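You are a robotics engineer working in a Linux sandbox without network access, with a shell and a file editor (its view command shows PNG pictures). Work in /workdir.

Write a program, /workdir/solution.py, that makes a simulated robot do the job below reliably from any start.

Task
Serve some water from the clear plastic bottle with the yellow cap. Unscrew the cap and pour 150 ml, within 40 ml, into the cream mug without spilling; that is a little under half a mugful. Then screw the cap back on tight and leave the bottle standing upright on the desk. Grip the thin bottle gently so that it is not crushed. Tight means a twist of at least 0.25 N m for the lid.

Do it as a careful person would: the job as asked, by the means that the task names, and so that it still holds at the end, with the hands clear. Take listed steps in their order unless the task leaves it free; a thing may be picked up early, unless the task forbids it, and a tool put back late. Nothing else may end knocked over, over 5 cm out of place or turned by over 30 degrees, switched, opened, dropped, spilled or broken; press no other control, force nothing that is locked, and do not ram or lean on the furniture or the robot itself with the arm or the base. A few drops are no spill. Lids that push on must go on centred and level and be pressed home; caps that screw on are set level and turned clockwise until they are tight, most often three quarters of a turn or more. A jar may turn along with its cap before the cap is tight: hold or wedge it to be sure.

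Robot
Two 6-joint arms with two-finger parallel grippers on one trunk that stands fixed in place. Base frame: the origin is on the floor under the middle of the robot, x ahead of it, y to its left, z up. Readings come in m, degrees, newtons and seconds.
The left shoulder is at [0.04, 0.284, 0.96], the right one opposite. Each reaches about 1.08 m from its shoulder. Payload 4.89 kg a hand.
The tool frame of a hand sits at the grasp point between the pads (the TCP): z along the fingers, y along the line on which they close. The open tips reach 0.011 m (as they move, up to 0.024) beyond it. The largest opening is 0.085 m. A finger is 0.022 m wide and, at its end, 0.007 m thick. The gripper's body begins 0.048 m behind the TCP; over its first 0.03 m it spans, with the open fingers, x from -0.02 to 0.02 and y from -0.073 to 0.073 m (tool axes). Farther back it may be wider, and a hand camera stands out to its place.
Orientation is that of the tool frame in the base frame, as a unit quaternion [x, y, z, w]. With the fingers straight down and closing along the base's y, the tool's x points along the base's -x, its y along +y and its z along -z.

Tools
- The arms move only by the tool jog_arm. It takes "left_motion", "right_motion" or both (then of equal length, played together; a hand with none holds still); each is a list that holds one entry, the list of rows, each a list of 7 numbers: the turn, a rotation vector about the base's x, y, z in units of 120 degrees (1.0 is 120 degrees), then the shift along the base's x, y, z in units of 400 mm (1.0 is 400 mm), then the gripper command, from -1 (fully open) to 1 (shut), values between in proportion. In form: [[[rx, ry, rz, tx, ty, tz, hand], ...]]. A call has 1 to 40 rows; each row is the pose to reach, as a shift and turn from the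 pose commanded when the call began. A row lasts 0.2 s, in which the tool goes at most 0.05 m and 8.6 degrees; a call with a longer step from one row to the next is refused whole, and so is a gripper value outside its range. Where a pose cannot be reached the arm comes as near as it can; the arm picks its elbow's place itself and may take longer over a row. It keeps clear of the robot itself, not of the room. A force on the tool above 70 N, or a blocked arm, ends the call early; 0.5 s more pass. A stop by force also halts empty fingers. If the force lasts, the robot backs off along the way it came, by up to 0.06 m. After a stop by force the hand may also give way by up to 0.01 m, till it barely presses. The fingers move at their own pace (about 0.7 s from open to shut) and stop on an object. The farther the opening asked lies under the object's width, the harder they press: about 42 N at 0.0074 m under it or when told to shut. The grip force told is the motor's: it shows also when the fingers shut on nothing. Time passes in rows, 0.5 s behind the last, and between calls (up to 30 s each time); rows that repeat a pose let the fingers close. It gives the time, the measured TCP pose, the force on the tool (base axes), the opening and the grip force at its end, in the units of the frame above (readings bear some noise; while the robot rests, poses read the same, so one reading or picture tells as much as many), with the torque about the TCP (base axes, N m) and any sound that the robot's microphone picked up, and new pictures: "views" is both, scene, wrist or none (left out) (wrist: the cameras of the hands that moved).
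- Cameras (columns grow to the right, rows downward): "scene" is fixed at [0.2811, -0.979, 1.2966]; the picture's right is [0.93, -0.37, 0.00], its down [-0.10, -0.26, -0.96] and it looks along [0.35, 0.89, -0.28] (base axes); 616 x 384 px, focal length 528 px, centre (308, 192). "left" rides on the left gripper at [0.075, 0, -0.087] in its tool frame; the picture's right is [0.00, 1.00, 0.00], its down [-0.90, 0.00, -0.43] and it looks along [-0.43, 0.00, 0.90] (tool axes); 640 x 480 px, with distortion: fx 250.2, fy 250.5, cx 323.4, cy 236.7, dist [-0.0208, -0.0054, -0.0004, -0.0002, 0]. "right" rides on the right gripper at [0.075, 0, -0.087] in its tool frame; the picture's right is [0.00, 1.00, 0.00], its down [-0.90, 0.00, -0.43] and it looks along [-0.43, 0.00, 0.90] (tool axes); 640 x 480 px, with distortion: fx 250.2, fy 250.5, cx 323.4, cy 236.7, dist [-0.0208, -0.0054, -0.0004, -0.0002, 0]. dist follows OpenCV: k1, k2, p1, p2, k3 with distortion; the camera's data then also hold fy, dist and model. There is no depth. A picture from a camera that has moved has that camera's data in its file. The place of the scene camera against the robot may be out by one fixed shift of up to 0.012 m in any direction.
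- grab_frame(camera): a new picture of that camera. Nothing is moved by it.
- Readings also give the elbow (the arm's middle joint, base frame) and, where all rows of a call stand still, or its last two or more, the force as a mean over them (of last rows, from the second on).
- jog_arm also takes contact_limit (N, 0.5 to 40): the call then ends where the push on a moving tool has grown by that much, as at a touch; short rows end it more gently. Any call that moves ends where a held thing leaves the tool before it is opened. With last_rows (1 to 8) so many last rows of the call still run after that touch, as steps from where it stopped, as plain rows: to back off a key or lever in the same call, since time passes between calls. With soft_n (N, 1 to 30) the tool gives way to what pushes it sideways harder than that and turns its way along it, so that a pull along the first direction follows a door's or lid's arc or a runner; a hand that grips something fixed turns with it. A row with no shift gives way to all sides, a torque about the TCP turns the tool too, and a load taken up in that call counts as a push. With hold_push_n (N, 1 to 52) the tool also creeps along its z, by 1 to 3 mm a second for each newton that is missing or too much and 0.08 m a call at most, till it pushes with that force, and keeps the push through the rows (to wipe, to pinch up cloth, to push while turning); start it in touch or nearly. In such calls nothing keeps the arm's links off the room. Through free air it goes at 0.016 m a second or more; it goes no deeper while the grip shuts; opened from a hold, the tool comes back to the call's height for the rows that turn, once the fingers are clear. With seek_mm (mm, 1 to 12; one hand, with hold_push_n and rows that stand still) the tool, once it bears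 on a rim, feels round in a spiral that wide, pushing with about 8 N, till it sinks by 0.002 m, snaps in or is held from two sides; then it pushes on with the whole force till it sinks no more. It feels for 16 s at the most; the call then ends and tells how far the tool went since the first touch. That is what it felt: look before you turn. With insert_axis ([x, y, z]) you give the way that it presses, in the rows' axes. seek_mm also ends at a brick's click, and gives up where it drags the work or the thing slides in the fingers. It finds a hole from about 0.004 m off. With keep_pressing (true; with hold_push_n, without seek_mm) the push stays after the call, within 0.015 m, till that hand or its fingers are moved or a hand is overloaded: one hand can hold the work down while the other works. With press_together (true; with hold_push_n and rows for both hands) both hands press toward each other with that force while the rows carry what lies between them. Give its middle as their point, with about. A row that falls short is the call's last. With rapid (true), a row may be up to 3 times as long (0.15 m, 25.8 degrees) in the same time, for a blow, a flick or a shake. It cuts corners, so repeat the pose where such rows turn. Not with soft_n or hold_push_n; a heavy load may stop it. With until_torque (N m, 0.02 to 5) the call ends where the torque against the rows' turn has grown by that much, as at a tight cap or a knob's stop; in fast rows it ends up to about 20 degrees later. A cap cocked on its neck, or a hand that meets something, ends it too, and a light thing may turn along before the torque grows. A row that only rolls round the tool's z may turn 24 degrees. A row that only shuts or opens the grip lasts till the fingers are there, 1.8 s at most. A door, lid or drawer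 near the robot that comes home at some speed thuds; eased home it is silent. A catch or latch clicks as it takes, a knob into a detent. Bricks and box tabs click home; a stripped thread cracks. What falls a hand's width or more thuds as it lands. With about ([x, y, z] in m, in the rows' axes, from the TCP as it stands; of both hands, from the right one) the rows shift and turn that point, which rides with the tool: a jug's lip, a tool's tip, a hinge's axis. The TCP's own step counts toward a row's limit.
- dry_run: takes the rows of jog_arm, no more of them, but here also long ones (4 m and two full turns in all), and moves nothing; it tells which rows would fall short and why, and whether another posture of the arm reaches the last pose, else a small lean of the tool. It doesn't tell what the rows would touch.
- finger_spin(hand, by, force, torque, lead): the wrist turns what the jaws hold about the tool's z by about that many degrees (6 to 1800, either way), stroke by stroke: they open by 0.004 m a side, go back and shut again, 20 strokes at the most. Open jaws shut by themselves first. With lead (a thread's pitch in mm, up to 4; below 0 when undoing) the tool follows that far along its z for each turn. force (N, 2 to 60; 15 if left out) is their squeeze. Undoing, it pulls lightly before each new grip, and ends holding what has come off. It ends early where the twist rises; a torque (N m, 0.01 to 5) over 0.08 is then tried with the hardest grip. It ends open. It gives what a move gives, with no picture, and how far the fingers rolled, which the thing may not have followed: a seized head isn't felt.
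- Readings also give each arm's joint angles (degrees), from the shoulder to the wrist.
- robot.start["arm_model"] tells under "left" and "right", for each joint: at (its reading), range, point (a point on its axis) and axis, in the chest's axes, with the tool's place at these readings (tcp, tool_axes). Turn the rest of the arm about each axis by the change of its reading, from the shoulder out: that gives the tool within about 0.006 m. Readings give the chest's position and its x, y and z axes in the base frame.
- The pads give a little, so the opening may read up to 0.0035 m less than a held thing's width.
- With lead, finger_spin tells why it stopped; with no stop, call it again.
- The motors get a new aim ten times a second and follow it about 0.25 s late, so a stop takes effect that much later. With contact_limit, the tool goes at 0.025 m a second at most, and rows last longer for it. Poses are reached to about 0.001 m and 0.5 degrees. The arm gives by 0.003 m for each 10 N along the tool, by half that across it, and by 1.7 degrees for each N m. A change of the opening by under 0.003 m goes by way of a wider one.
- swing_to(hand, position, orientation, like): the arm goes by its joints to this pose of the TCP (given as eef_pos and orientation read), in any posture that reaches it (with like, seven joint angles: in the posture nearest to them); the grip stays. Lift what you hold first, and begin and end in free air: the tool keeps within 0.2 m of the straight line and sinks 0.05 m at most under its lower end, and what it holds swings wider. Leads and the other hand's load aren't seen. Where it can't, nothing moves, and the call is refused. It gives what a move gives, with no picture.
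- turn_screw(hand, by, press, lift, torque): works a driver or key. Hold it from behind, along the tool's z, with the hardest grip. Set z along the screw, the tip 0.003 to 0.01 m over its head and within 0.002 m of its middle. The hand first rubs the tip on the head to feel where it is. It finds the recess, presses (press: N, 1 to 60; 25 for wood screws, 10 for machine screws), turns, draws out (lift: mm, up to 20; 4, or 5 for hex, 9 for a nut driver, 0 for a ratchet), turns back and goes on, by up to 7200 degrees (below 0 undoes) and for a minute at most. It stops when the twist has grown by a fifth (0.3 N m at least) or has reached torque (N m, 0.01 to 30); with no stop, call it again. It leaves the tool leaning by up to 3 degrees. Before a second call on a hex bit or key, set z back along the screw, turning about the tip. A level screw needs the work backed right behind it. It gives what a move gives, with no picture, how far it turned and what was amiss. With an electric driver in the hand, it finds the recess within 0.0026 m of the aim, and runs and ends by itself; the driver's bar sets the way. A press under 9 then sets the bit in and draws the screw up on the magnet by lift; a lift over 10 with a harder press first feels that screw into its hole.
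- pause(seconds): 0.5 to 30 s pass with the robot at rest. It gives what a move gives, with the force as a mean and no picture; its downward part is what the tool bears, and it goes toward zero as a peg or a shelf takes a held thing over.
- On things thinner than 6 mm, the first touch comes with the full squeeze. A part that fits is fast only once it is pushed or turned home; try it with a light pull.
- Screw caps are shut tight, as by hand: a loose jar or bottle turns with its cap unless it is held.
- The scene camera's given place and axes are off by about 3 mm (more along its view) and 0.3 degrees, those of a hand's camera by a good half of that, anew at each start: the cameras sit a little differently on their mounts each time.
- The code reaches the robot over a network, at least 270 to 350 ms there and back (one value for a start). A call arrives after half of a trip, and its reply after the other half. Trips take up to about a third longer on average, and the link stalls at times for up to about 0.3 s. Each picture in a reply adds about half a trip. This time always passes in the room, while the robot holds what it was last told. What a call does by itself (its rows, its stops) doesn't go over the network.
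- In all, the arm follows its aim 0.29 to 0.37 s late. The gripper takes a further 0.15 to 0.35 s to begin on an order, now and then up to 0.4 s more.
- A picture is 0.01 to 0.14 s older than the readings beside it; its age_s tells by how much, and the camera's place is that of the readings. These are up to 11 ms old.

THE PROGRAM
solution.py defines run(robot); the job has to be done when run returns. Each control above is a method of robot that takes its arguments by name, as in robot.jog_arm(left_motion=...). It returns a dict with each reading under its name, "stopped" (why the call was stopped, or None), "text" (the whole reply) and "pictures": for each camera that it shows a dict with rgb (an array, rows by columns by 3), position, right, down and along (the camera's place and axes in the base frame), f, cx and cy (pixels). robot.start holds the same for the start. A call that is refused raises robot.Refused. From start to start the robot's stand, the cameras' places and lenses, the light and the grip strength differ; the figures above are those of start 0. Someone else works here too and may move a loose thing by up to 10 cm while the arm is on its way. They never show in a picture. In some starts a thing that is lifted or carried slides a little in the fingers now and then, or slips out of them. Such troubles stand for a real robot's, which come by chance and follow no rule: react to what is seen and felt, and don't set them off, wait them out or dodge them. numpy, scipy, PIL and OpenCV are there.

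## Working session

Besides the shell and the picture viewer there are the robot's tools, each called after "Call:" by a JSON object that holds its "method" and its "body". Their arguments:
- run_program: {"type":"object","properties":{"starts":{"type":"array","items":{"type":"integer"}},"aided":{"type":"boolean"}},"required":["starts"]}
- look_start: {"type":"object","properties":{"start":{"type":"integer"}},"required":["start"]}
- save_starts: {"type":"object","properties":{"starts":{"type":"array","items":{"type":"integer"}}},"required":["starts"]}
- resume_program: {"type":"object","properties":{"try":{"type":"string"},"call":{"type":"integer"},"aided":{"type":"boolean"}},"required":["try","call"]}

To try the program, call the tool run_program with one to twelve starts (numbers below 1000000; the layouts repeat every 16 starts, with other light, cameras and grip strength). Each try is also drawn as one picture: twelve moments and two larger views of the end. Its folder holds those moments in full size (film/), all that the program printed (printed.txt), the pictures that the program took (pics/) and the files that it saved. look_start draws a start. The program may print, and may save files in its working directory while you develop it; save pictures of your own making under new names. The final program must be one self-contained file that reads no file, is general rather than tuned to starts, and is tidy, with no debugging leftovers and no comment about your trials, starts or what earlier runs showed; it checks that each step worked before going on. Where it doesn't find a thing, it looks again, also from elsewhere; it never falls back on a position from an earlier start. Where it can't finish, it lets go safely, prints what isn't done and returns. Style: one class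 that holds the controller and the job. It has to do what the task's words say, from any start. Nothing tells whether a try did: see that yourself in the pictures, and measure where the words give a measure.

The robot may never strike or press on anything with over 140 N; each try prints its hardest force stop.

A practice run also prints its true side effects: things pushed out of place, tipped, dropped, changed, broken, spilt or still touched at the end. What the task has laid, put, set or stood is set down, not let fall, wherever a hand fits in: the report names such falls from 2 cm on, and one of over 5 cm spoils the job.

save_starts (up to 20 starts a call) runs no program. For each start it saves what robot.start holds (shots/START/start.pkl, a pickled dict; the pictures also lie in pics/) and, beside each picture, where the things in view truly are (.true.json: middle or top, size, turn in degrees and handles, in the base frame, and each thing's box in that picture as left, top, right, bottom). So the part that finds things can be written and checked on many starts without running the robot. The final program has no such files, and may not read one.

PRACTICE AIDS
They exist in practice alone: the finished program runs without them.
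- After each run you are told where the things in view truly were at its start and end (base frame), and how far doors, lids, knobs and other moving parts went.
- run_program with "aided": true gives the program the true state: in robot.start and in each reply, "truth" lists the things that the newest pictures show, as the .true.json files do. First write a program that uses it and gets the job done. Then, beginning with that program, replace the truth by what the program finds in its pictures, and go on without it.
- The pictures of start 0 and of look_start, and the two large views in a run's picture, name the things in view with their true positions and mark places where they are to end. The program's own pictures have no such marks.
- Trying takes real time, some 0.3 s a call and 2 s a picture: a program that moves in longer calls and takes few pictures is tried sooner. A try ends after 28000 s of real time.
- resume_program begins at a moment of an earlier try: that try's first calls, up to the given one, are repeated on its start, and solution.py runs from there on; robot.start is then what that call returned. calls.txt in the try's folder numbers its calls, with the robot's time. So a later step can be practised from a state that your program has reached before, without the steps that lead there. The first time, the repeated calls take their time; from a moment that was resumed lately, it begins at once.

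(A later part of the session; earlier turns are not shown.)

View /workdir/dev/z.png

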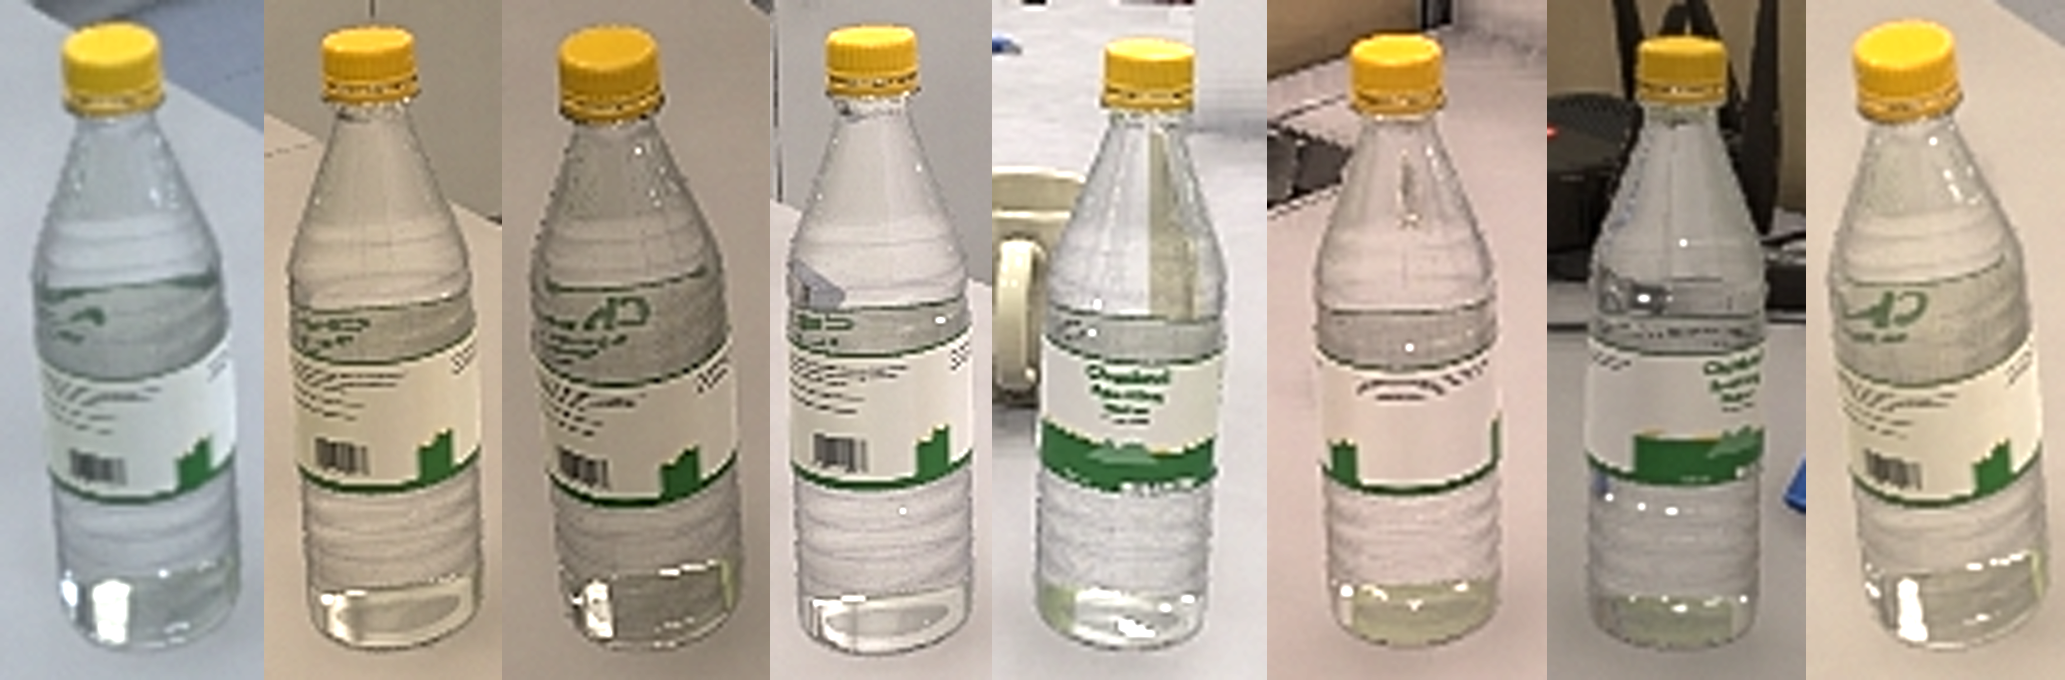

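```bash
cd /workdir; cat > dev/kin.py <<'E'
import pickle,numpy as np
from scipy.spatial.transform import Rotation as Rot
from scipy.optimize import least_squares
d=pickle.load(open('/workdir/shots/0/start.pkl','rb'))
AM=d['arm_model'];CH=np.array(d['chest position'])
def fk(h,q):
    m=AM[h];R=np.eye(3);t=np.zeros(3);pts=[]
    for i in range(7):
        a=np.array(m['axis'][i]);p=np.array(m['point'][i])
        pts.append(R@p+t+CH)
        if i==2: continue
        Ri=Rot.from_rotvec(a/np.linalg.norm(a)*np.radians(q[i]-m['at'][i])).as_matrix()
        t=R@(p-Ri@p)+t;R=R@Ri
    return R@np.array(m['tcp'])+t+CH,R@np.array(m['tool_axes']).T,pts
def ik(h,p,R,q0):
    def f(x):
        q=np.insert(x,2,0);pp,RR,_=fk(h,q)
        return np.r_[pp-p,0.3*Rot.from_matrix(RR@R.T).as_rotvec()]
    r=least_squares(f,np.delete(q0,2),x_scale=50)
    return np.insert(r.x,2,0),np.linalg.norm(r.fun)
def side(az,pitch=0,roll=0):
    az,pitch=np.radians([az,pitch])
    z=np.array([np.cos(az)*np.cos(pitch),np.sin(az)*np.cos(pitch),-np.sin(pitch)])
    x=np.array([0,0,1.])-z*z[2];x/=np.linalg.norm(x)
    return np.c_[x,np.cross(z,x),z]@Rot.from_euler('z',roll,degrees=True).as_matrix()
def allik(h,p,R):
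    rng=np.random.default_rng(0);S=[];rg=np.array(AM[h]['range'])
    for k in range(40):
        q,e=ik(h,p,R,rng.uniform(rg[:,0],rg[:,1]))
        q=(q-rg[:,0]+1e-6)%360+rg[:,0]
        if e<1e-4 and (q<=rg[:,1]+1e-3).all() and not any(abs(q-s).max()<1 for s in S): S.append(q)
    return S
if __name__=='__main__':
    np.set_printoptions(precision=3,suppress=True,linewidth=200)
    for az,pi in [(0,0),(30,0),(45,0),(60,0),(90,0),(0,30),(30,30),(0,45)]:
        for q in allik('right',np.array([0.8,0,0.84]),side(az,pi)):
            P=fk('right',q)[2]
            print(az,pi,q.round(0),'elbow',P[3],'w1',P[4],'w2',P[5],'w3',P[6])
E
python3 dev/kin.py
```

```text
0 0 [  28.   55.    0.   77.   42. -118.    0.] elbow [ 0.363 -0.249  1.204] w1 [ 0.618 -0.112  0.94 ] w2 [ 0.558 -0.     0.94 ] w3 [ 0.658 -0.     0.84 ]
30 0 [ 17.  51.   0.  87.  47. -77.   0.] elbow [ 0.373 -0.319  1.229] w1 [ 0.627 -0.243  0.94 ] w2 [ 0.59  -0.121  0.94 ] w3 [ 0.677 -0.071  0.84 ]
45 0 [ 11.  52.   0.  84.  46. -56.   0.] elbow [ 0.387 -0.348  1.222] w1 [ 0.653 -0.296  0.94 ] w2 [ 0.629 -0.171  0.94 ] w3 [ 0.7  -0.1   0.84]
60 0 [  7.  55.   0.  77.  42. -37.   0.] elbow [ 0.405 -0.371  1.203] w1 [ 0.694 -0.336  0.94 ] w2 [ 0.679 -0.21   0.94 ] w3 [ 0.729 -0.123  0.84 ]
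90 0 [ 3. 69.  0. 47. 26. -3.  0.] elbow [ 0.456 -0.39   1.112] w1 [ 0.807 -0.369  0.94 ] w2 [ 0.8   -0.242  0.94 ] w3 [ 0.8   -0.142  0.84 ]
0 30 [  27.   57.    0.   56.  -11. -113.   14.] elbow [ 0.373 -0.253  1.194] w1 [ 0.696 -0.089  1.045] w2 [0.639 0.025 1.045] w3 [ 0.677 -0.     0.911]
0 30 [  27.   59.    0.   83.  198.  113. -166.] elbow [ 0.38  -0.249  1.182] w1 [ 0.599 -0.138  0.877] w2 [ 0.542 -0.025  0.877] w3 [ 0.677 -0.     0.911]
30 30 [ 17.  51.   0.  66.  -3. -79.  -6.] elbow [ 0.373 -0.315  1.228] w1 [ 0.705 -0.211  1.047] w2 [ 0.667 -0.09   1.047] w3 [ 0.694 -0.062  0.911]
30 30 [ 17.  56.   0.  89. 205.  79. 174.] elbow [ 0.394 -0.308  1.197] w1 [ 0.608 -0.241  0.875] w2 [ 0.57  -0.12   0.875] w3 [ 0.694 -0.062  0.911]
0 45 [  26.   64.    0.   36.  -38. -108.   19.] elbow [ 0.402 -0.249  1.145] w1 [ 0.751 -0.083  1.078] w2 [0.696 0.032 1.078] w3 [ 0.7  -0.    0.94]
0 45 [  26.   53.    0.   81.  176.  108. -161.] elbow [ 0.362 -0.268  1.217] w1 [ 0.617 -0.147  0.944] w2 [ 0.562 -0.032  0.944] w3 [ 0.7  -0.    0.94]
```

```bash
cd /workdir; cat > dev/base.py <<'E'
import math, pickle
import numpy as np, cv2
from scipy.spatial.transform import Rotation as Rot
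np.set_printoptions(precision=4, suppress=True, linewidth=200)
UP=np.array([0,0,1.])
def side(az,pitch=0,roll=0):
    az,pitch=np.radians([az,pitch])
    z=np.array([np.cos(az)*np.cos(pitch),np.sin(az)*np.cos(pitch),-np.sin(pitch)])
    x=UP-z*z[2];x/=np.linalg.norm(x)
    return np.c_[x,np.cross(z,x),z]@Rot.from_euler('z',roll,degrees=True).as_matrix()
def down(yaw=0):
    return Rot.from_euler('z',yaw,degrees=True).as_matrix()@np.diag([-1.,1,-1])
class B:
    def __init__(s,robot):
        s.r=robot;s.st=dict(robot.start);s.g={'left':-1,'right':-1};s.n=0;s.log=[]
    def take(s,rep,tag='',full=False):
        s.n+=1
        s.st.update(rep);s.last=rep
        s.log.append((tag,rep))
        extra=[l for l in rep['text'].split('\n') if not any(l.startswith(k) for k in ('left_','right_','chest','time_s'))]
        print(f'#{s.n} t={rep.get("time_s")} {tag} stopped={rep["stopped"]}',' | '.join(extra))
        if full: print(rep['text'])
        return rep
    def show(s,h):
        t=s.st
        print('    ',h,t[h+'_eef_pos'],t[h+'_orientation'],'F',t[h+'_contact_force'],'T',t[h+'_wrist_torque'],'w',t[h+'_width'],'g',t[h+'_grasp_force'],t[h+'_joint angles'])
    def pose(s,h):
        return np.array(s.st[h+'_eef_pos']),Rot.from_quat(s.st[h+'_orientation']).as_matrix()
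    def jog(s,h,rows,tag='jog',**k):
        s.g[h]=rows[-1][6]
        rep=s.take(s.r.jog_arm(**{h+'_motion':[[list(map(float,r)) for r in rows]]},**k),tag+' '+h);s.show(h);return rep
    def move(s,h,p=None,R=None,step=0.04,ang=7,hold=0,tag='move',**k):
        p0,R0=s.pose(h)
        dp=np.zeros(3) if p is None else np.array(p)-p0
        dr=np.zeros(3) if R is None else Rot.from_matrix(R@R0.T).as_rotvec(degrees=True)
        return s.rel(h,dp,dr,step,ang,hold,tag,**k)
    def rel(s,h,dp=(0,0,0),dr=(0,0,0),step=0.04,ang=7,hold=0,tag='rel',**k):
        dp=np.array(dp,float);dr=np.array(dr,float)
        n=max(1,int(np.ceil(max(np.linalg.norm(dp)/step,np.linalg.norm(dr)/ang))))
        n=min(n,40-hold)
        rows=[np.r_[dr/120*a,dp/0.4*a,s.g[h]] for a in list(np.arange(1,n+1)/n)+[1]*hold]
        return s.jog(h,rows,tag,**k)
    def grip(s,h,w,n=3,**k):
        return s.jog(h,[[0]*6+[float(np.clip(1-2*w/0.085,-1,1))]]*n,f'grip {w:.4f}',**k)
    def swing(s,h,p,R,like=None):
        k={} if like is None else {'like':like}
        s.take(s.r.swing_to(hand=h,position=list(map(float,p)),orientation=Rot.from_matrix(R).as_quat().tolist(),**k),'swing '+h);s.show(h)
    def pause(s,t):
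        s.take(s.r.pause(seconds=t),f'pause {t}');s.show('left');s.show('right')
    def pic(s,c):
        rep=s.take(s.r.grab_frame(camera=c),'pic '+c)
        if 'truth' in rep: print('    truth',rep['truth'])
        return rep['pictures'][c]
    def truth(s,name):
        t=s.st['truth']
        if isinstance(t,dict): t=t.get('things',t)
        return [x for x in t if x['name']==name][0]
    def dump(s):
        pickle.dump(s.log,open('log.pkl','wb'))
E
cat > dev/e1.py <<'E'
def run(robot):
    s=B(robot)
    print(robot.start['truth'])
    b=np.array(s.truth('water bottle')['centre']);b[2]=0.75
    R=side(35);z=R[:,2]
    s.swing('right',b-0.15*z+UP*0.25,R,[10,30,0,110,50,-70,0])
    s.pic('right');s.pic('scene')
    s.move('right',b-0.12*z+UP*0.09,R)
    s.pic('right')
    s.move('left',b+[0,0,0.36],down(0))
    s.pic('left')
    s.pause(1);s.pause(1);s.pause(4);s.pause(4);s.pause(4)
    b=np.array(s.truth('lid')['centre']);b[2]=0.75
    s.move('right',b+UP*0.09,R,step=0.02)
    s.pic('right');s.pic('scene');s.pic('left')
    s.grip('right',0.070)
    s.grip('right',0.066)
    s.grip('right',0.0625)
    s.pause(1)
    s.pic('right')
    s.dump()
E
cat dev/base.py dev/e1.py > solution.py
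```

```text
(no output)
```

Call:
{"method": "run_program", "body": {"starts": [0], "aided": true}}

```text
start 0: the program ran to its end; ended at 42 s after 21 calls; force stops 0; side effects: bottle is still touched; picture: runs/002_start0/film.png
truly, at the start (base frame, m): water bottle middle [0.8, 0.05, 0.856], turned 0.0 degrees; mug middle [0.74, 0.262, 0.797], turned -90.0 degrees; lid middle [0.8, 0.05, 0.96], turned 0.0 degrees
truly, at the end (base frame, m): water bottle middle [0.8, 0.051, 0.857], turned 0.0 degrees; mug middle [0.74, 0.262, 0.797], turned -90.0 degrees; lid middle [0.799, 0.051, 0.96], turned 0.0 degrees; tape dispenser middle [0.962, 0.087, 0.776], turned -90.0 degrees; empty tape core middle [0.972, 0.083, 0.787], turned 100.0 degrees; tape spindle middle [0.972, 0.087, 0.787], turned 90.0 degrees; tape end middle [0.927, -0.071, 0.756], slid to 0.0 (shut 0.0, open 0.09); clear tape roll middle [0.951, -0.072, 0.756], turned -90.0 degrees; network cable middle [1.111, 0.165, 0.745]; cable flap middle [1.21, -0.05, 0.767], turned to 27.0 degrees (shut 0.0, open 100.0); power adapter middle [1.148, 0.311, 0.764], turned -59.0 degrees; mains cord middle [1.169, 0.276, 0.746]
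truly, parts that move: tape end slides from 0 (shut) to 90 (open) mm: 0 at the start, 0 to 0 on the way, 0 at the end; cable flap turns from 0 (shut) to 100 (open) degrees: 27 at the start, 27 to 27 on the way, 27 at the end
 of: [170.0, -170.0]
     right [0.7998, 0.0507, 0.8398] [0.675, 0.214, 0.674, -0.211] F [0.7, -1.6, 1.3] T [-0.04, -0.01, 0.0] w 0.0634 g 0.4 [19.3, 53.3, 0.0, 81.0, 44.2, -74.3, -0.3]
#20 t=41.5 pause 1 stopped=None 
     left [0.7993, 0.0495, 1.1091] [0.0, 1.0, 0.0, 0.0] F [-1.1, 0.9, 0.6] T [0.0, 0.02, -0.03] w 0.0852 g 0.0 [17.3, 58.9, 0.0, 5.2, 64.1, 90.0, 17.3]
     right [0.7997, 0.0508, 0.8398] [0.675, 0.214, 0.674, -0.212] F [1.1, -0.1, 0.8] T [0.0, 0.0, -0.01] w 0.0634 g 1.1 [19.3, 53.3, 0.0, 81.0, 44.2, -74.3, -0.2]
#21 t=None pic right stopped=None taken
    truth [{'name': 'water bottle', 'centre': [0.8, 0.051, 0.857], 'size': [0.064, 0.064, 0.213], 'yaw': 0.0, 'tilt': 0, 'foot_top_z': [0.75, 0.963]}, {'name': 'mug', 'centre': [0.74, 0.262, 0.797], 'size': [0.116, 0.078, 0.095], 'yaw': -90.0, 'tilt': 0, 'foot_top_z': [0.75, 0.845], 'handles': [[0.74, 0.208, 0.805]]}, {'name': 'lid', 'centre': [0.799, 0.051, 0.96], 'size': [0.032, 0.032, 0.013], 'yaw': 0.0, 'tilt': 0, 'foot_top_z': [0.953, 0.967]}, {'name': 'tape dispenser', 'centre': [0.962, 0.087, 0.776], 'size': [0.049, 0.09, 0.052], 'yaw': -90.0, 'tilt': 0, 'foot_top_z': [0.75, 0.801]}, {'name': 'empty tape core', 'centre': [0.972, 0.083, 0.787], 'size': [0.035, 0.035, 0.012], 'yaw': 100.0, 'tilt': 90, 'foot_top_z': [0.769, 0.804]}, {'name': 'tape spindle', 'centre': [0.972, 0.087, 0.787], 'size': [0.026, 0.024, 0.03], 'yaw': 90.0, 'tilt': 90, 'foot_top_z': [0.774, 0.8]}, {'name': 'tape end', 'centre': [0.927, -0.071, 0.756], 'handles': [[0.926, -0.072, 0.756]], 'moves': 'slides', 'axis':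 [-0.53, -0.85, 0.0], 'now': 0.0, 'shut_open': [0.0, 0.09]}, {'name': 'clear tape roll', 'centre': [0.951, -0.072, 0.756], 'size': [0.042, 0.042, 0.012], 'yaw': -90.0, 'tilt': 0, 'foot_top_z': [0.75, 0.762]}, {'name': 'network cable', 'centre': [1.111, 0.165, 0.745], 'corners': [[1.219, -0.158, 0.722], [1.01, 0.532, 0.779], [0.976, 0.515, 0.771], [1.172, -0.184, 0.686]], 'top_z': 0.779}, {'name': 'cable flap', 'centre': [1.21, -0.05, 0.767], 'handles': [[1.175, -0.05, 0.785]], 'moves': 'turns', 'axis': [0.0, 1.0, 0.0], 'pivot': [1.243, -0.05, 0.748], 'now': 27.0, 'shut_open': [0.0, 100.0]}, {'name': 'power adapter', 'centre': [1.148, 0.311, 0.764], 'size': [0.096, 0.038, 0.029], 'yaw': -59.0, 'tilt': 0, 'foot_top_z': [0.75, 0.779]}, {'name': 'mains cord', 'centre': [1.169, 0.276, 0.746], 'corners': [[1.172, 0.056, 0.66], [1.217, 0.412, 0.757], [1.098, 0.425, 0.755], [1.172, 0.056, 0.66]], 'top_z': 0.785}]
```

```bash
cd /workdir; ls runs/002_start0 runs/002_start0/*/; grep -v truth runs/002_start0/printed.txt | cut -c1-400; cat runs/002_start0/calls.txt | cut -c1-200
```

```text
runs/002_start0:
calls.txt
film
film.png
log.pkl
pics
printed.txt
solution.py

runs/002_start0/film/:
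00_0s.png
01_5s.png
02_5s.png
03_11s.png
04_20s.png
05_20s.png
06_30s.png
07_30s.png
08_33s.png
09_40s.png
10_40s.png
11_42s.png

runs/002_start0/pics/:
000_left.json
000_left.png
000_right.json
000_right.png
000_scene.json
000_scene.png
002_right.json
002_right.png
003_scene.json
003_scene.png
005_right.json
005_right.png
008_left.json
008_left.png
017_right.json
017_right.png
018_scene.json
018_scene.png
019_left.json
019_left.png
025_right.json
025_right.png
[{'name': 'water bottle', 'centre': [0.8, 0.05, 0.856], 'size': [0.064, 0.064, 0.213], 'yaw': 0.0, 'tilt': 0, 'foot_top_z': [0.75, 0.963]}, {'name': 'mug', 'centre': [0.74, 0.262, 0.797], 'size': [0.116, 0.078, 0.095], 'yaw': -90.0, 'tilt': 0, 'foot_top_z': [0.75, 0.845], 'handles': [[0.74, 0.208, 0.805]]}, {'name': 'lid', 'centre': [0.8, 0.05, 0.96], 'size': [0.032, 0.032, 0.013], 'yaw': 0.0, 'ti
#1 t=4.2 swing right stopped=None 
     right [0.6771, -0.0357, 1.0] [0.674, 0.213, 0.674, -0.214] F [0.0, -0.5, -0.1] T [0.02, 0.05, 0.01] w 0.0852 g 0.0 [14.3, 23.0, 0.0, 107.0, 40.0, -69.2, 0.1]
#2 t=None pic right stopped=None taken
#3 t=None pic scene stopped=None taken
#4 t=7.4 move right stopped=None right joints allow a turn about the tool's z of: [170.0, -170.0]
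     right [0.7025, -0.0196, 0.8399] [0.674, 0.212, 0.675, -0.214] F [0.5, 0.9, -1.1] T [-0.03, -0.01, 0.01] w 0.0852 g 0.1 [15.4, 42.9, 0.0, 105.0, 58.1, -70.4, 0.2]
#5 t=None pic right stopped=None taken
#6 t=10.9 move left stopped=None left joints allow a turn about the tool's z of: [190.0, -150.0]
     left [0.7995, 0.0483, 1.1101] [0.0, 1.0, 0.0, 0.001] F [-0.5, -0.3, -0.5] T [0.0, 0.0, -0.01] w 0.0852 g 0.1 [17.4, 59.2, 0.0, 4.5, 63.8, 90.0, 17.3]
#7 t=None pic left stopped=None taken
#8 t=13.3 pause 1 stopped=None 
     left [0.7994, 0.0493, 1.1091] [0.0, 1.0, 0.0, 0.0] F [0.7, -0.4, 0.0] T [0.01, 0.0, 0.0] w 0.0852 g 0.0 [17.3, 59.3, 0.0, 4.4, 63.6, 90.0, 17.3]
     right [0.7023, -0.0198, 0.8399] [0.674, 0.212, 0.675, -0.213] F [-0.5, -0.9, 0.0] T [0.01, 0.01, -0.01] w 0.0852 g 0.0 [15.4, 42.9, 0.0, 105.0, 58.0, -70.4, 0.1]
#9 t=15.2 pause 1 stopped=None 
     left [0.7994, 0.0493, 1.1091] [0.0, 1.0, 0.0, 0.0] F [0.1, 0.1, -0.1] T [-0.02, 0.04, -0.03] w 0.0852 g 0.2 [17.3, 59.3, 0.0, 4.4, 63.6, 90.0, 17.3]
     right [0.7023, -0.0198, 0.8399] [0.674, 0.212, 0.675, -0.213] F [0.5, 0.0, -0.1] T [0.0, 0.0, -0.01] w 0.0852 g 0.0 [15.4, 42.9, 0.0, 105.0, 58.0, -70.4, 0.1]
#10 t=20.1 pause 4 stopped=None 
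     left [0.7994, 0.0493, 1.1091] [0.0, 1.0, 0.0, 0.0] F [0.6, 0.5, 0.3] T [0.01, 0.02, -0.02] w 0.0852 g 0.0 [17.3, 59.3, 0.0, 4.4, 63.6, 90.0, 17.3]
     right [0.7023, -0.0198, 0.8399] [0.674, 0.212, 0.675, -0.213] F [-0.2, 0.5, -1.0] T [-0.01, -0.02, 0.01] w 0.0852 g 0.0 [15.4, 42.9, 0.0, 105.0, 58.0, -70.4, 0.1]
#11 t=24.9 pause 4 stopped=None 
     left [0.7994, 0.0493, 1.1091] [0.0, 1.0, 0.0, 0.0] F [0.1, -0.1, 0.0] T [0.0, -0.02, -0.01] w 0.0852 g 0.0 [17.3, 59.3, 0.0, 4.4, 63.6, 90.0, 17.3]
     right [0.7023, -0.0198, 0.8399] [0.674, 0.212, 0.674, -0.213] F [-0.5, -0.3, 0.4] T [0.02, -0.01, 0.02] w 0.0852 g 0.0 [15.4, 42.9, 0.0, 105.0, 58.0, -70.4, 0.1]
#12 t=29.8 pause 4 stopped=None 
     left [0.7994, 0.0493, 1.1091] [0.0, 1.0, 0.0, 0.0] F [0.9, 0.2, -0.2] T [0.0, 0.01, -0.01] w 0.0852 g 0.0 [17.3, 59.3, 0.0, 4.4, 63.6, 90.0, 17.3]
     right [0.7023, -0.0198, 0.8399] [0.674, 0.212, 0.675, -0.213] F [-0.4, 0.0, 0.5] T [0.01, 0.03, 0.02] w 0.0852 g 0.0 [15.4, 42.9, 0.0, 105.0, 58.0, -70.4, 0.1]
#13 t=32.3 move right stopped=None right joints allow a turn about the tool's z of: [170.0, -170.0]
     right [0.7997, 0.0511, 0.8396] [0.675, 0.214, 0.674, -0.211] F [-0.4, 0.3, -0.6] T [-0.02, -0.04, 0.01] w 0.0852 g 0.0 [19.4, 53.3, 0.0, 81.0, 44.2, -74.3, -0.2]
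#14 t=None pic right stopped=None taken
#15 t=None pic scene stopped=None taken
#16 t=None pic left stopped=None taken
#17 t=36.0 grip 0.0700 right stopped=None right joints allow a turn about the tool's z of: [170.0, -170.0]
     right [0.7996, 0.051, 0.8396] [0.675, 0.214, 0.674, -0.211] F [0.5, -0.3, 0.0] T [-0.02, -0.02, -0.01] w 0.0699 g 0.1 [19.4, 53.3, 0.0, 81.0, 44.2, -74.3, -0.2]
#18 t=38.0 grip 0.0660 right stopped=None right joints allow a turn about the tool's z of: [170.0, -170.0]
     right [0.7996, 0.051, 0.8397] [0.675, 0.214, 0.674, -0.211] F [0.9, -0.3, -0.5] T [-0.03, -0.03, -0.02] w 0.066 g 0.0 [19.4, 53.3, 0.0, 81.0, 44.2, -74.3, -0.2]
#19 t=39.7 grip 0.0625 right stopped=None right joints allow a turn about the tool's z of: [170.0, -170.0]
     right [0.7998, 0.0507, 0.8398] [0.675, 0.214, 0.674, -0.211] F [0.7, -1.6, 1.3] T [-0.04, -0.01, 0.0] w 0.0634 g 0.4 [19.3, 53.3, 0.0, 81.0, 44.2, -74.3, -0.3]
#20 t=41.5 pause 1 stopped=None 
     left [0.7993, 0.0495, 1.1091] [0.0, 1.0, 0.0, 0.0] F [-1.1, 0.9, 0.6] T [0.0, 0.02, -0.03] w 0.0852 g 0.0 [17.3, 58.9, 0.0, 5.2, 64.1, 90.0, 17.3]
     right [0.7997, 0.0508, 0.8398] [0.675, 0.214, 0.674, -0.212] F [1.1, -0.1, 0.8] T [0.0, 0.0, -0.01] w 0.0634 g 1.1 [19.3, 53.3, 0.0, 81.0, 44.2, -74.3, -0.2]
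#21 t=None pic right stopped=None taken
1 4.2 s swing_to
2 4.6 s grab_frame
3 5.2 s grab_frame
4 7.4 s jog_arm
5 7.8 s grab_frame
6 10.9 s jog_arm
7 11.2 s grab_frame
8 13.3 s pause
9 15.2 s pause
10 20.1 s pause
11 24.9 s pause
12 29.8 s pause
13 32.3 s jog_arm
14 32.6 s grab_frame
15 33.2 s grab_frame
16 33.7 s grab_frame
17 36.0 s jog_arm
18 38.0 s jog_arm
19 39.7 s jog_arm
20 41.5 s pause
21 41.9 s grab_frame
```

View /workdir/runs/002_start0/film.png

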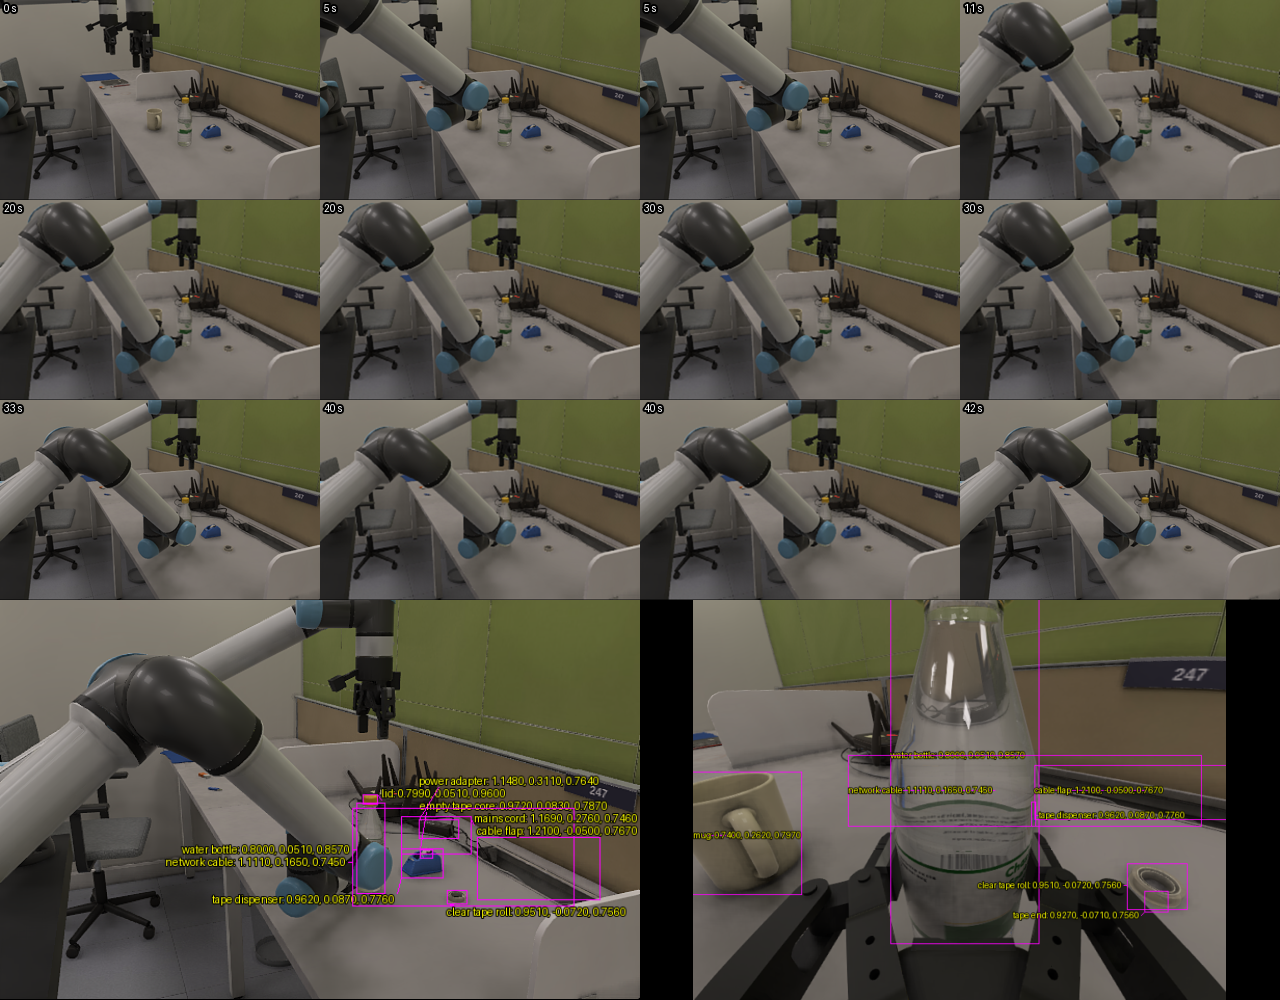

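```bash
cd /workdir; python3 -c "
import pickle
L=pickle.load(open('runs/002_start0/log.pkl','rb'))
print(L[9][1]['text']);print(L[9][1].keys());print(L[18][1]['text']);print(L[18][1].keys()); print(L[1][1].keys())
for t,r in L:
    print(t,{k:v for k,v in r.items() if 'mean' in k})
import cv2,numpy as np
P='runs/002_start0/pics/'
ims=[cv2.imread(P+n+'.png') for n in ['002_right','005_right','008_left','017_right','019_left','025_right']]
cv2.imwrite('dev/z.png',np.vstack([np.hstack(ims[:3]),np.hstack(ims[3:])]))
"
```

```text
time_s: 20.1
left_eef_pos: [0.7994, 0.0493, 1.1091]
left_orientation: [0.0, 1.0, 0.0, 0.0]
left_contact_force: [0.6, 0.5, 0.3]
left_mean force: [0.05, -0.07, -0.04]
left_wrist_torque: [0.01, 0.02, -0.02]
left_width: 0.0852
left_grasp_force: 0.0
left_joint angles: [17.3, 59.3, 0.0, 4.4, 63.6, 90.0, 17.3]
left_elbow: [0.4082, 0.3075, 1.1794]
right_eef_pos: [0.7023, -0.0198, 0.8399]
right_orientation: [0.674, 0.212, 0.675, -0.213]
right_contact_force: [-0.2, 0.5, -1.0]
right_mean force: [0.04, 0.08, -0.04]
right_wrist_torque: [-0.01, -0.02, 0.01]
right_width: 0.0852
right_grasp_force: 0.0
right_joint angles: [15.4, 42.9, 0.0, 105.0, 58.0, -70.4, 0.1]
right_elbow: [0.3356, -0.3385, 1.2738]
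chest position: [-0.0002, -0.0, 0.9601]
chest axes: [[1.0, 0.0, 0.0], [0.0, 1.0, 0.0], [0.0, 0.0, 1.0]]
dict_keys(['stopped', 'text', 'time_s', 'left_eef_pos', 'left_orientation', 'left_contact_force', 'left_mean force', 'left_wrist_torque', 'left_width', 'left_grasp_force', 'left_joint angles', 'left_elbow', 'right_eef_pos', 'right_orientation', 'right_contact_force', 'right_mean force', 'right_wrist_torque', 'right_width', 'right_grasp_force', 'right_joint angles', 'right_elbow', 'chest position', 'chest axes', 'truth', 'pictures'])
time_s: 39.7
left_eef_pos: [0.7993, 0.0495, 1.1091]
left_orientation: [0.0, 1.0, 0.0, 0.0]
left_contact_force: [0.4, 0.1, 0.4]
left_mean force: [-0.28, 0.09, -0.07]
left_wrist_torque: [-0.04, 0.0, 0.0]
left_width: 0.0852
left_grasp_force: 0.0
left_joint angles: [17.3, 58.9, 0.0, 5.2, 64.1, 90.0, 17.3]
left_elbow: [0.4034, 0.304, 1.1789]
right_eef_pos: [0.7998, 0.0507, 0.8398]
right_orientation: [0.675, 0.214, 0.674, -0.211]
right_contact_force: [0.7, -1.6, 1.3]
right_mean force: [0.73, -1.14, 0.37]
right_wrist_torque: [-0.04, -0.01, 0.0]
right_width: 0.0634
right_grasp_force: 0.4
right_joint angles: [19.3, 53.3, 0.0, 81.0, 44.2, -74.3, -0.3]
right_elbow: [0.3807, -0.3021, 1.2135]
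right joints allow a turn about the tool's z of: [170.0, -170.0]
chest position: [-0.0002, -0.0, 0.9601]
chest axes: [[1.0, 0.0, 0.0], [0.0, 1.0, 0.0], [0.0, 0.0, 1.0]]
dict_keys(['stopped', 'text', 'time_s', 'left_eef_pos', 'left_orientation', 'left_contact_force', 'left_mean force', 'left_wrist_torque', 'left_width', 'left_grasp_force', 'left_joint angles', 'left_elbow', 'right_eef_pos', 'right_orientation', 'right_contact_force', 'right_mean force', 'right_wrist_torque', 'right_width', 'right_grasp_force', 'right_joint angles', 'right_elbow', "right joints allow a turn about the tool's z of", 'chest position', 'chest axes', 'truth', 'pictures'])
dict_keys(['stopped', 'text', 'taken', 'truth', 'pictures'])
swing right {}
pic right {}
pic scene {}
move right {}
pic right {}
move left {}
pic left {}
pause 1 {'left_mean force': [-0.1, -0.12, -0.13], 'right_mean force': [0.0, 0.09, 0.07]}
pause 1 {'left_mean force': [0.11, -0.01, 0.05], 'right_mean force': [0.06, -0.05, 0.05]}
pause 4 {'left_mean force': [0.05, -0.07, -0.04], 'right_mean force': [0.04, 0.08, -0.04]}
pause 4 {'left_mean force': [0.03, 0.03, 0.0], 'right_mean force': [0.0, 0.07, 0.05]}
pause 4 {'left_mean force': [-0.01, -0.05, -0.02], 'right_mean force': [0.11, 0.05, -0.01]}
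move right {}
pic right {}
pic scene {}
pic left {}
grip 0.0700 right {'left_mean force': [-0.07, 0.15, -0.07], 'right_mean force': [-0.03, -0.09, -0.23]}
grip 0.0660 right {'left_mean force': [-0.3, 0.09, 0.11], 'right_mean force': [0.04, 0.02, 0.19]}
grip 0.0625 right {'left_mean force': [-0.28, 0.09, -0.07], 'right_mean force': [0.73, -1.14, 0.37]}
pause 1 {'left_mean force': [-0.02, -0.2, 0.1], 'right_mean force': [1.01, -1.4, 0.61]}
pic right {}
```

View /workdir/dev/z.png

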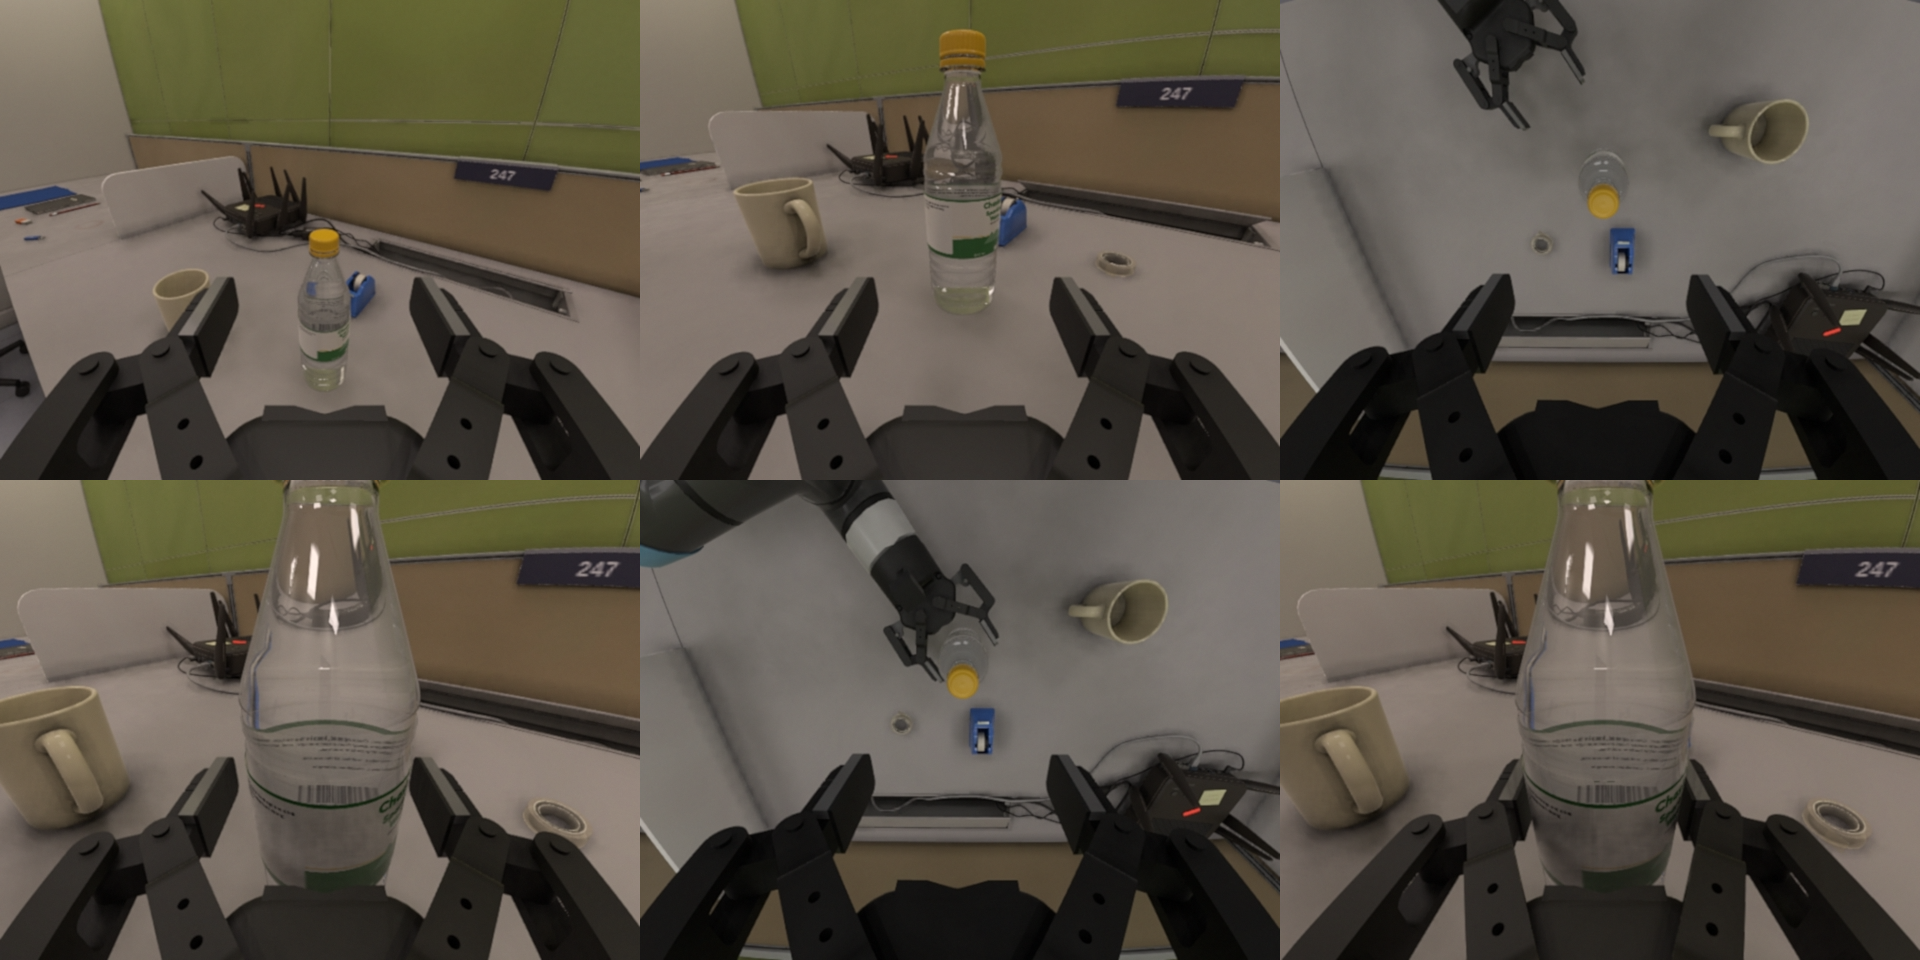

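```bash
cd /workdir; python3 - <<'E'
import re
s=open('dev/base.py').read()
s=s.replace("'F',t[h+'_contact_force']","'F',t[h+'_contact_force'],'M',s.last.get(h+'_mean force')")
s=s.replace("if 'truth' in rep: print('    truth',rep['truth'])","if 'truth' in rep: print('    truth',[x for x in rep['truth'] if x['name'] in ('lid','water bottle','mug')])")
s=s.replace("('left_','right_','chest','time_s')","('left_','right_','chest','time_s','left joints allow','right joints allow')")
open('dev/base.py','w').write(s)
E
cat > dev/e2.py <<'E'
def run(robot):
    s=B(robot)
    b=np.array(s.truth('water bottle')['centre']);b[2]=0.75
    R=side(35);z=R[:,2]
    s.swing('right',b-0.15*z+UP*0.25,R,[10,30,0,110,50,-70,0])
    s.move('right',b-0.12*z+UP*0.10,R)
    s.move('right',b+UP*0.10,R,step=0.02)
    s.grip('right',0.066)
    s.grip('right',0.0605)
    s.pause(1)
    s.rel('right',[0,0,0.02],step=0.005)
    s.pause(4)
    s.pic('right')
    w=np.array([0.68,0.03,0.75])
    s.move('right',w+UP*0.12,step=0.02)
    s.rel('right',[0,0,-0.03],step=0.003,contact_limit=3)
    s.pause(1)
    s.move('left',w+[0,0,0.32],down(0))
    s.pic('left')
    c=np.array(s.truth('lid')['centre'])
    s.grip('left',0.05)
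    s.move('left',c+[0,0,0.05],down(0))
    s.pic('left')
    s.move('left',c+[0,0,0.007],down(0),step=0.01)
    s.pic('left');s.pic('right');s.pic('scene')
    s.take(robot.finger_spin(hand='left',by=-900,force=30,torque=1.0,lead=-3),'spin',True)
    s.pic('left');s.pic('right');s.pic('scene')
    s.dump()
E
cat dev/base.py dev/e2.py > solution.py
```

```text
(no output)
```

Call:
{"method": "run_program", "body": {"starts": [0], "aided": true}}

```text
start 0: the program ran to its end; ended at 91 s after 25 calls; force stops 0; side effects: bottle is still touched; bottle/cap is still touched; picture: runs/003_start0/film.png
truly, at the start (base frame, m): water bottle middle [0.8, 0.05, 0.856], turned 0.0 degrees; mug middle [0.74, 0.262, 0.797], turned -90.0 degrees; lid middle [0.8, 0.05, 0.96], turned 0.0 degrees
truly, at the end (base frame, m): water bottle middle [0.68, 0.029, 0.856], turned 60.0 degrees; mug middle [0.74, 0.262, 0.797], turned -90.0 degrees; lid middle [0.681, 0.029, 0.968], turned 133.0 degrees; tape end middle [0.927, -0.071, 0.756], slid to 0.0 (shut 0.0, open 0.09); tape dispenser middle [0.962, 0.087, 0.776], turned -90.0 degrees; empty tape core middle [0.972, 0.083, 0.787], turned 100.0 degrees; tape spindle middle [0.972, 0.087, 0.787], turned 90.0 degrees; clear tape roll middle [0.951, -0.072, 0.756], turned -90.0 degrees
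truly, parts that move: cable flap turns from 0 (shut) to 100 (open) degrees: 27 at the start, 27 to 27 on the way, 27 at the end; tape end slides from 0 (shut) to 90 (open) mm: 0 at the start, 0 to 0 on the way, 0 at the end
t_top_z': [0.954, 0.967]}]
#22 t=88.7 spin stopped=it has come off its thread and is still held fingers rolled: -491.0 | strokes: 5 | stopped: it has come off its thread and is still held
time_s: 88.7
left_eef_pos: [0.6803, 0.0288, 0.9766]
left_orientation: [0.913, -0.408, -0.004, -0.003]
left_contact_force: [0.5, 0.4, -0.1]
left_wrist_torque: [0.01, 0.02, 0.04]
left_width: 0.031
left_grasp_force: 42.0
left_joint angles: [21.8, 34.6, 0.0, 68.8, 103.0, 90.3, 153.6]
left_elbow: [0.2799, 0.3238, 1.3122]
right_eef_pos: [0.6799, 0.0289, 0.8504]
right_orientation: [0.673, 0.214, 0.674, -0.215]
right_contact_force: [0.6, 0.1, -0.2]
right_wrist_torque: [0.0, 0.0, -0.02]
right_width: 0.062
right_grasp_force: 7.4
right_joint angles: [21.4, 42.3, 0.0, 103.6, 55.9, -76.1, 0.0]
right_elbow: [0.3247, -0.3094, 1.2774]
chest position: [-0.0002, -0.0, 0.9601]
chest axes: [[1.0, 0.0, 0.0], [0.0, 1.0, 0.0], [0.0, 0.0, 1.0]]
fingers rolled: -491.0
strokes: 5
stopped: it has come off its thread and is still held
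#23 t=None pic left stopped=None taken
    truth [{'name': 'water bottle', 'centre': [0.68, 0.029, 0.856], 'size': [0.064, 0.064, 0.213], 'yaw': 60.0, 'tilt': 0, 'foot_top_z': [0.75, 0.963]}, {'name': 'mug', 'centre': [0.74, 0.262, 0.797], 'size': [0.116, 0.078, 0.095], 'yaw': -90.0, 'tilt': 0, 'foot_top_z': [0.75, 0.845], 'handles': [[0.74, 0.208, 0.805]]}, {'name': 'lid', 'centre': [0.681, 0.029, 0.968], 'size': [0.032, 0.032, 0.013], 'yaw': 133.0, 'tilt': 0, 'foot_top_z': [0.962, 0.975]}]
#24 t=None pic right stopped=None taken
    truth [{'name': 'water bottle', 'centre': [0.68, 0.029, 0.856], 'size': [0.064, 0.064, 0.213], 'yaw': 60.0, 'tilt': 0, 'foot_top_z': [0.75, 0.963]}, {'name': 'mug', 'centre': [0.74, 0.262, 0.797], 'size': [0.116, 0.078, 0.095], 'yaw': -90.0, 'tilt': 0, 'foot_top_z': [0.75, 0.845], 'handles': [[0.74, 0.208, 0.805]]}, {'name': 'lid', 'centre': [0.681, 0.029, 0.968], 'size': [0.032, 0.032, 0.013], 'yaw': 133.0, 'tilt': 0, 'foot_top_z': [0.962, 0.975]}]
#25 t=None pic scene stopped=None taken
    truth [{'name': 'water bottle', 'centre': [0.68, 0.029, 0.856], 'size': [0.064, 0.064, 0.213], 'yaw': 60.0, 'tilt': 0, 'foot_top_z': [0.75, 0.963]}, {'name': 'mug', 'centre': [0.74, 0.262, 0.797], 'size': [0.116, 0.078, 0.095], 'yaw': -90.0, 'tilt': 0, 'foot_top_z': [0.75, 0.845], 'handles': [[0.74, 0.208, 0.805]]}, {'name': 'lid', 'centre': [0.681, 0.029, 0.968], 'size': [0.032, 0.032, 0.013], 'yaw': 133.0, 'tilt': 0, 'foot_top_z': [0.962, 0.975]}]
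```

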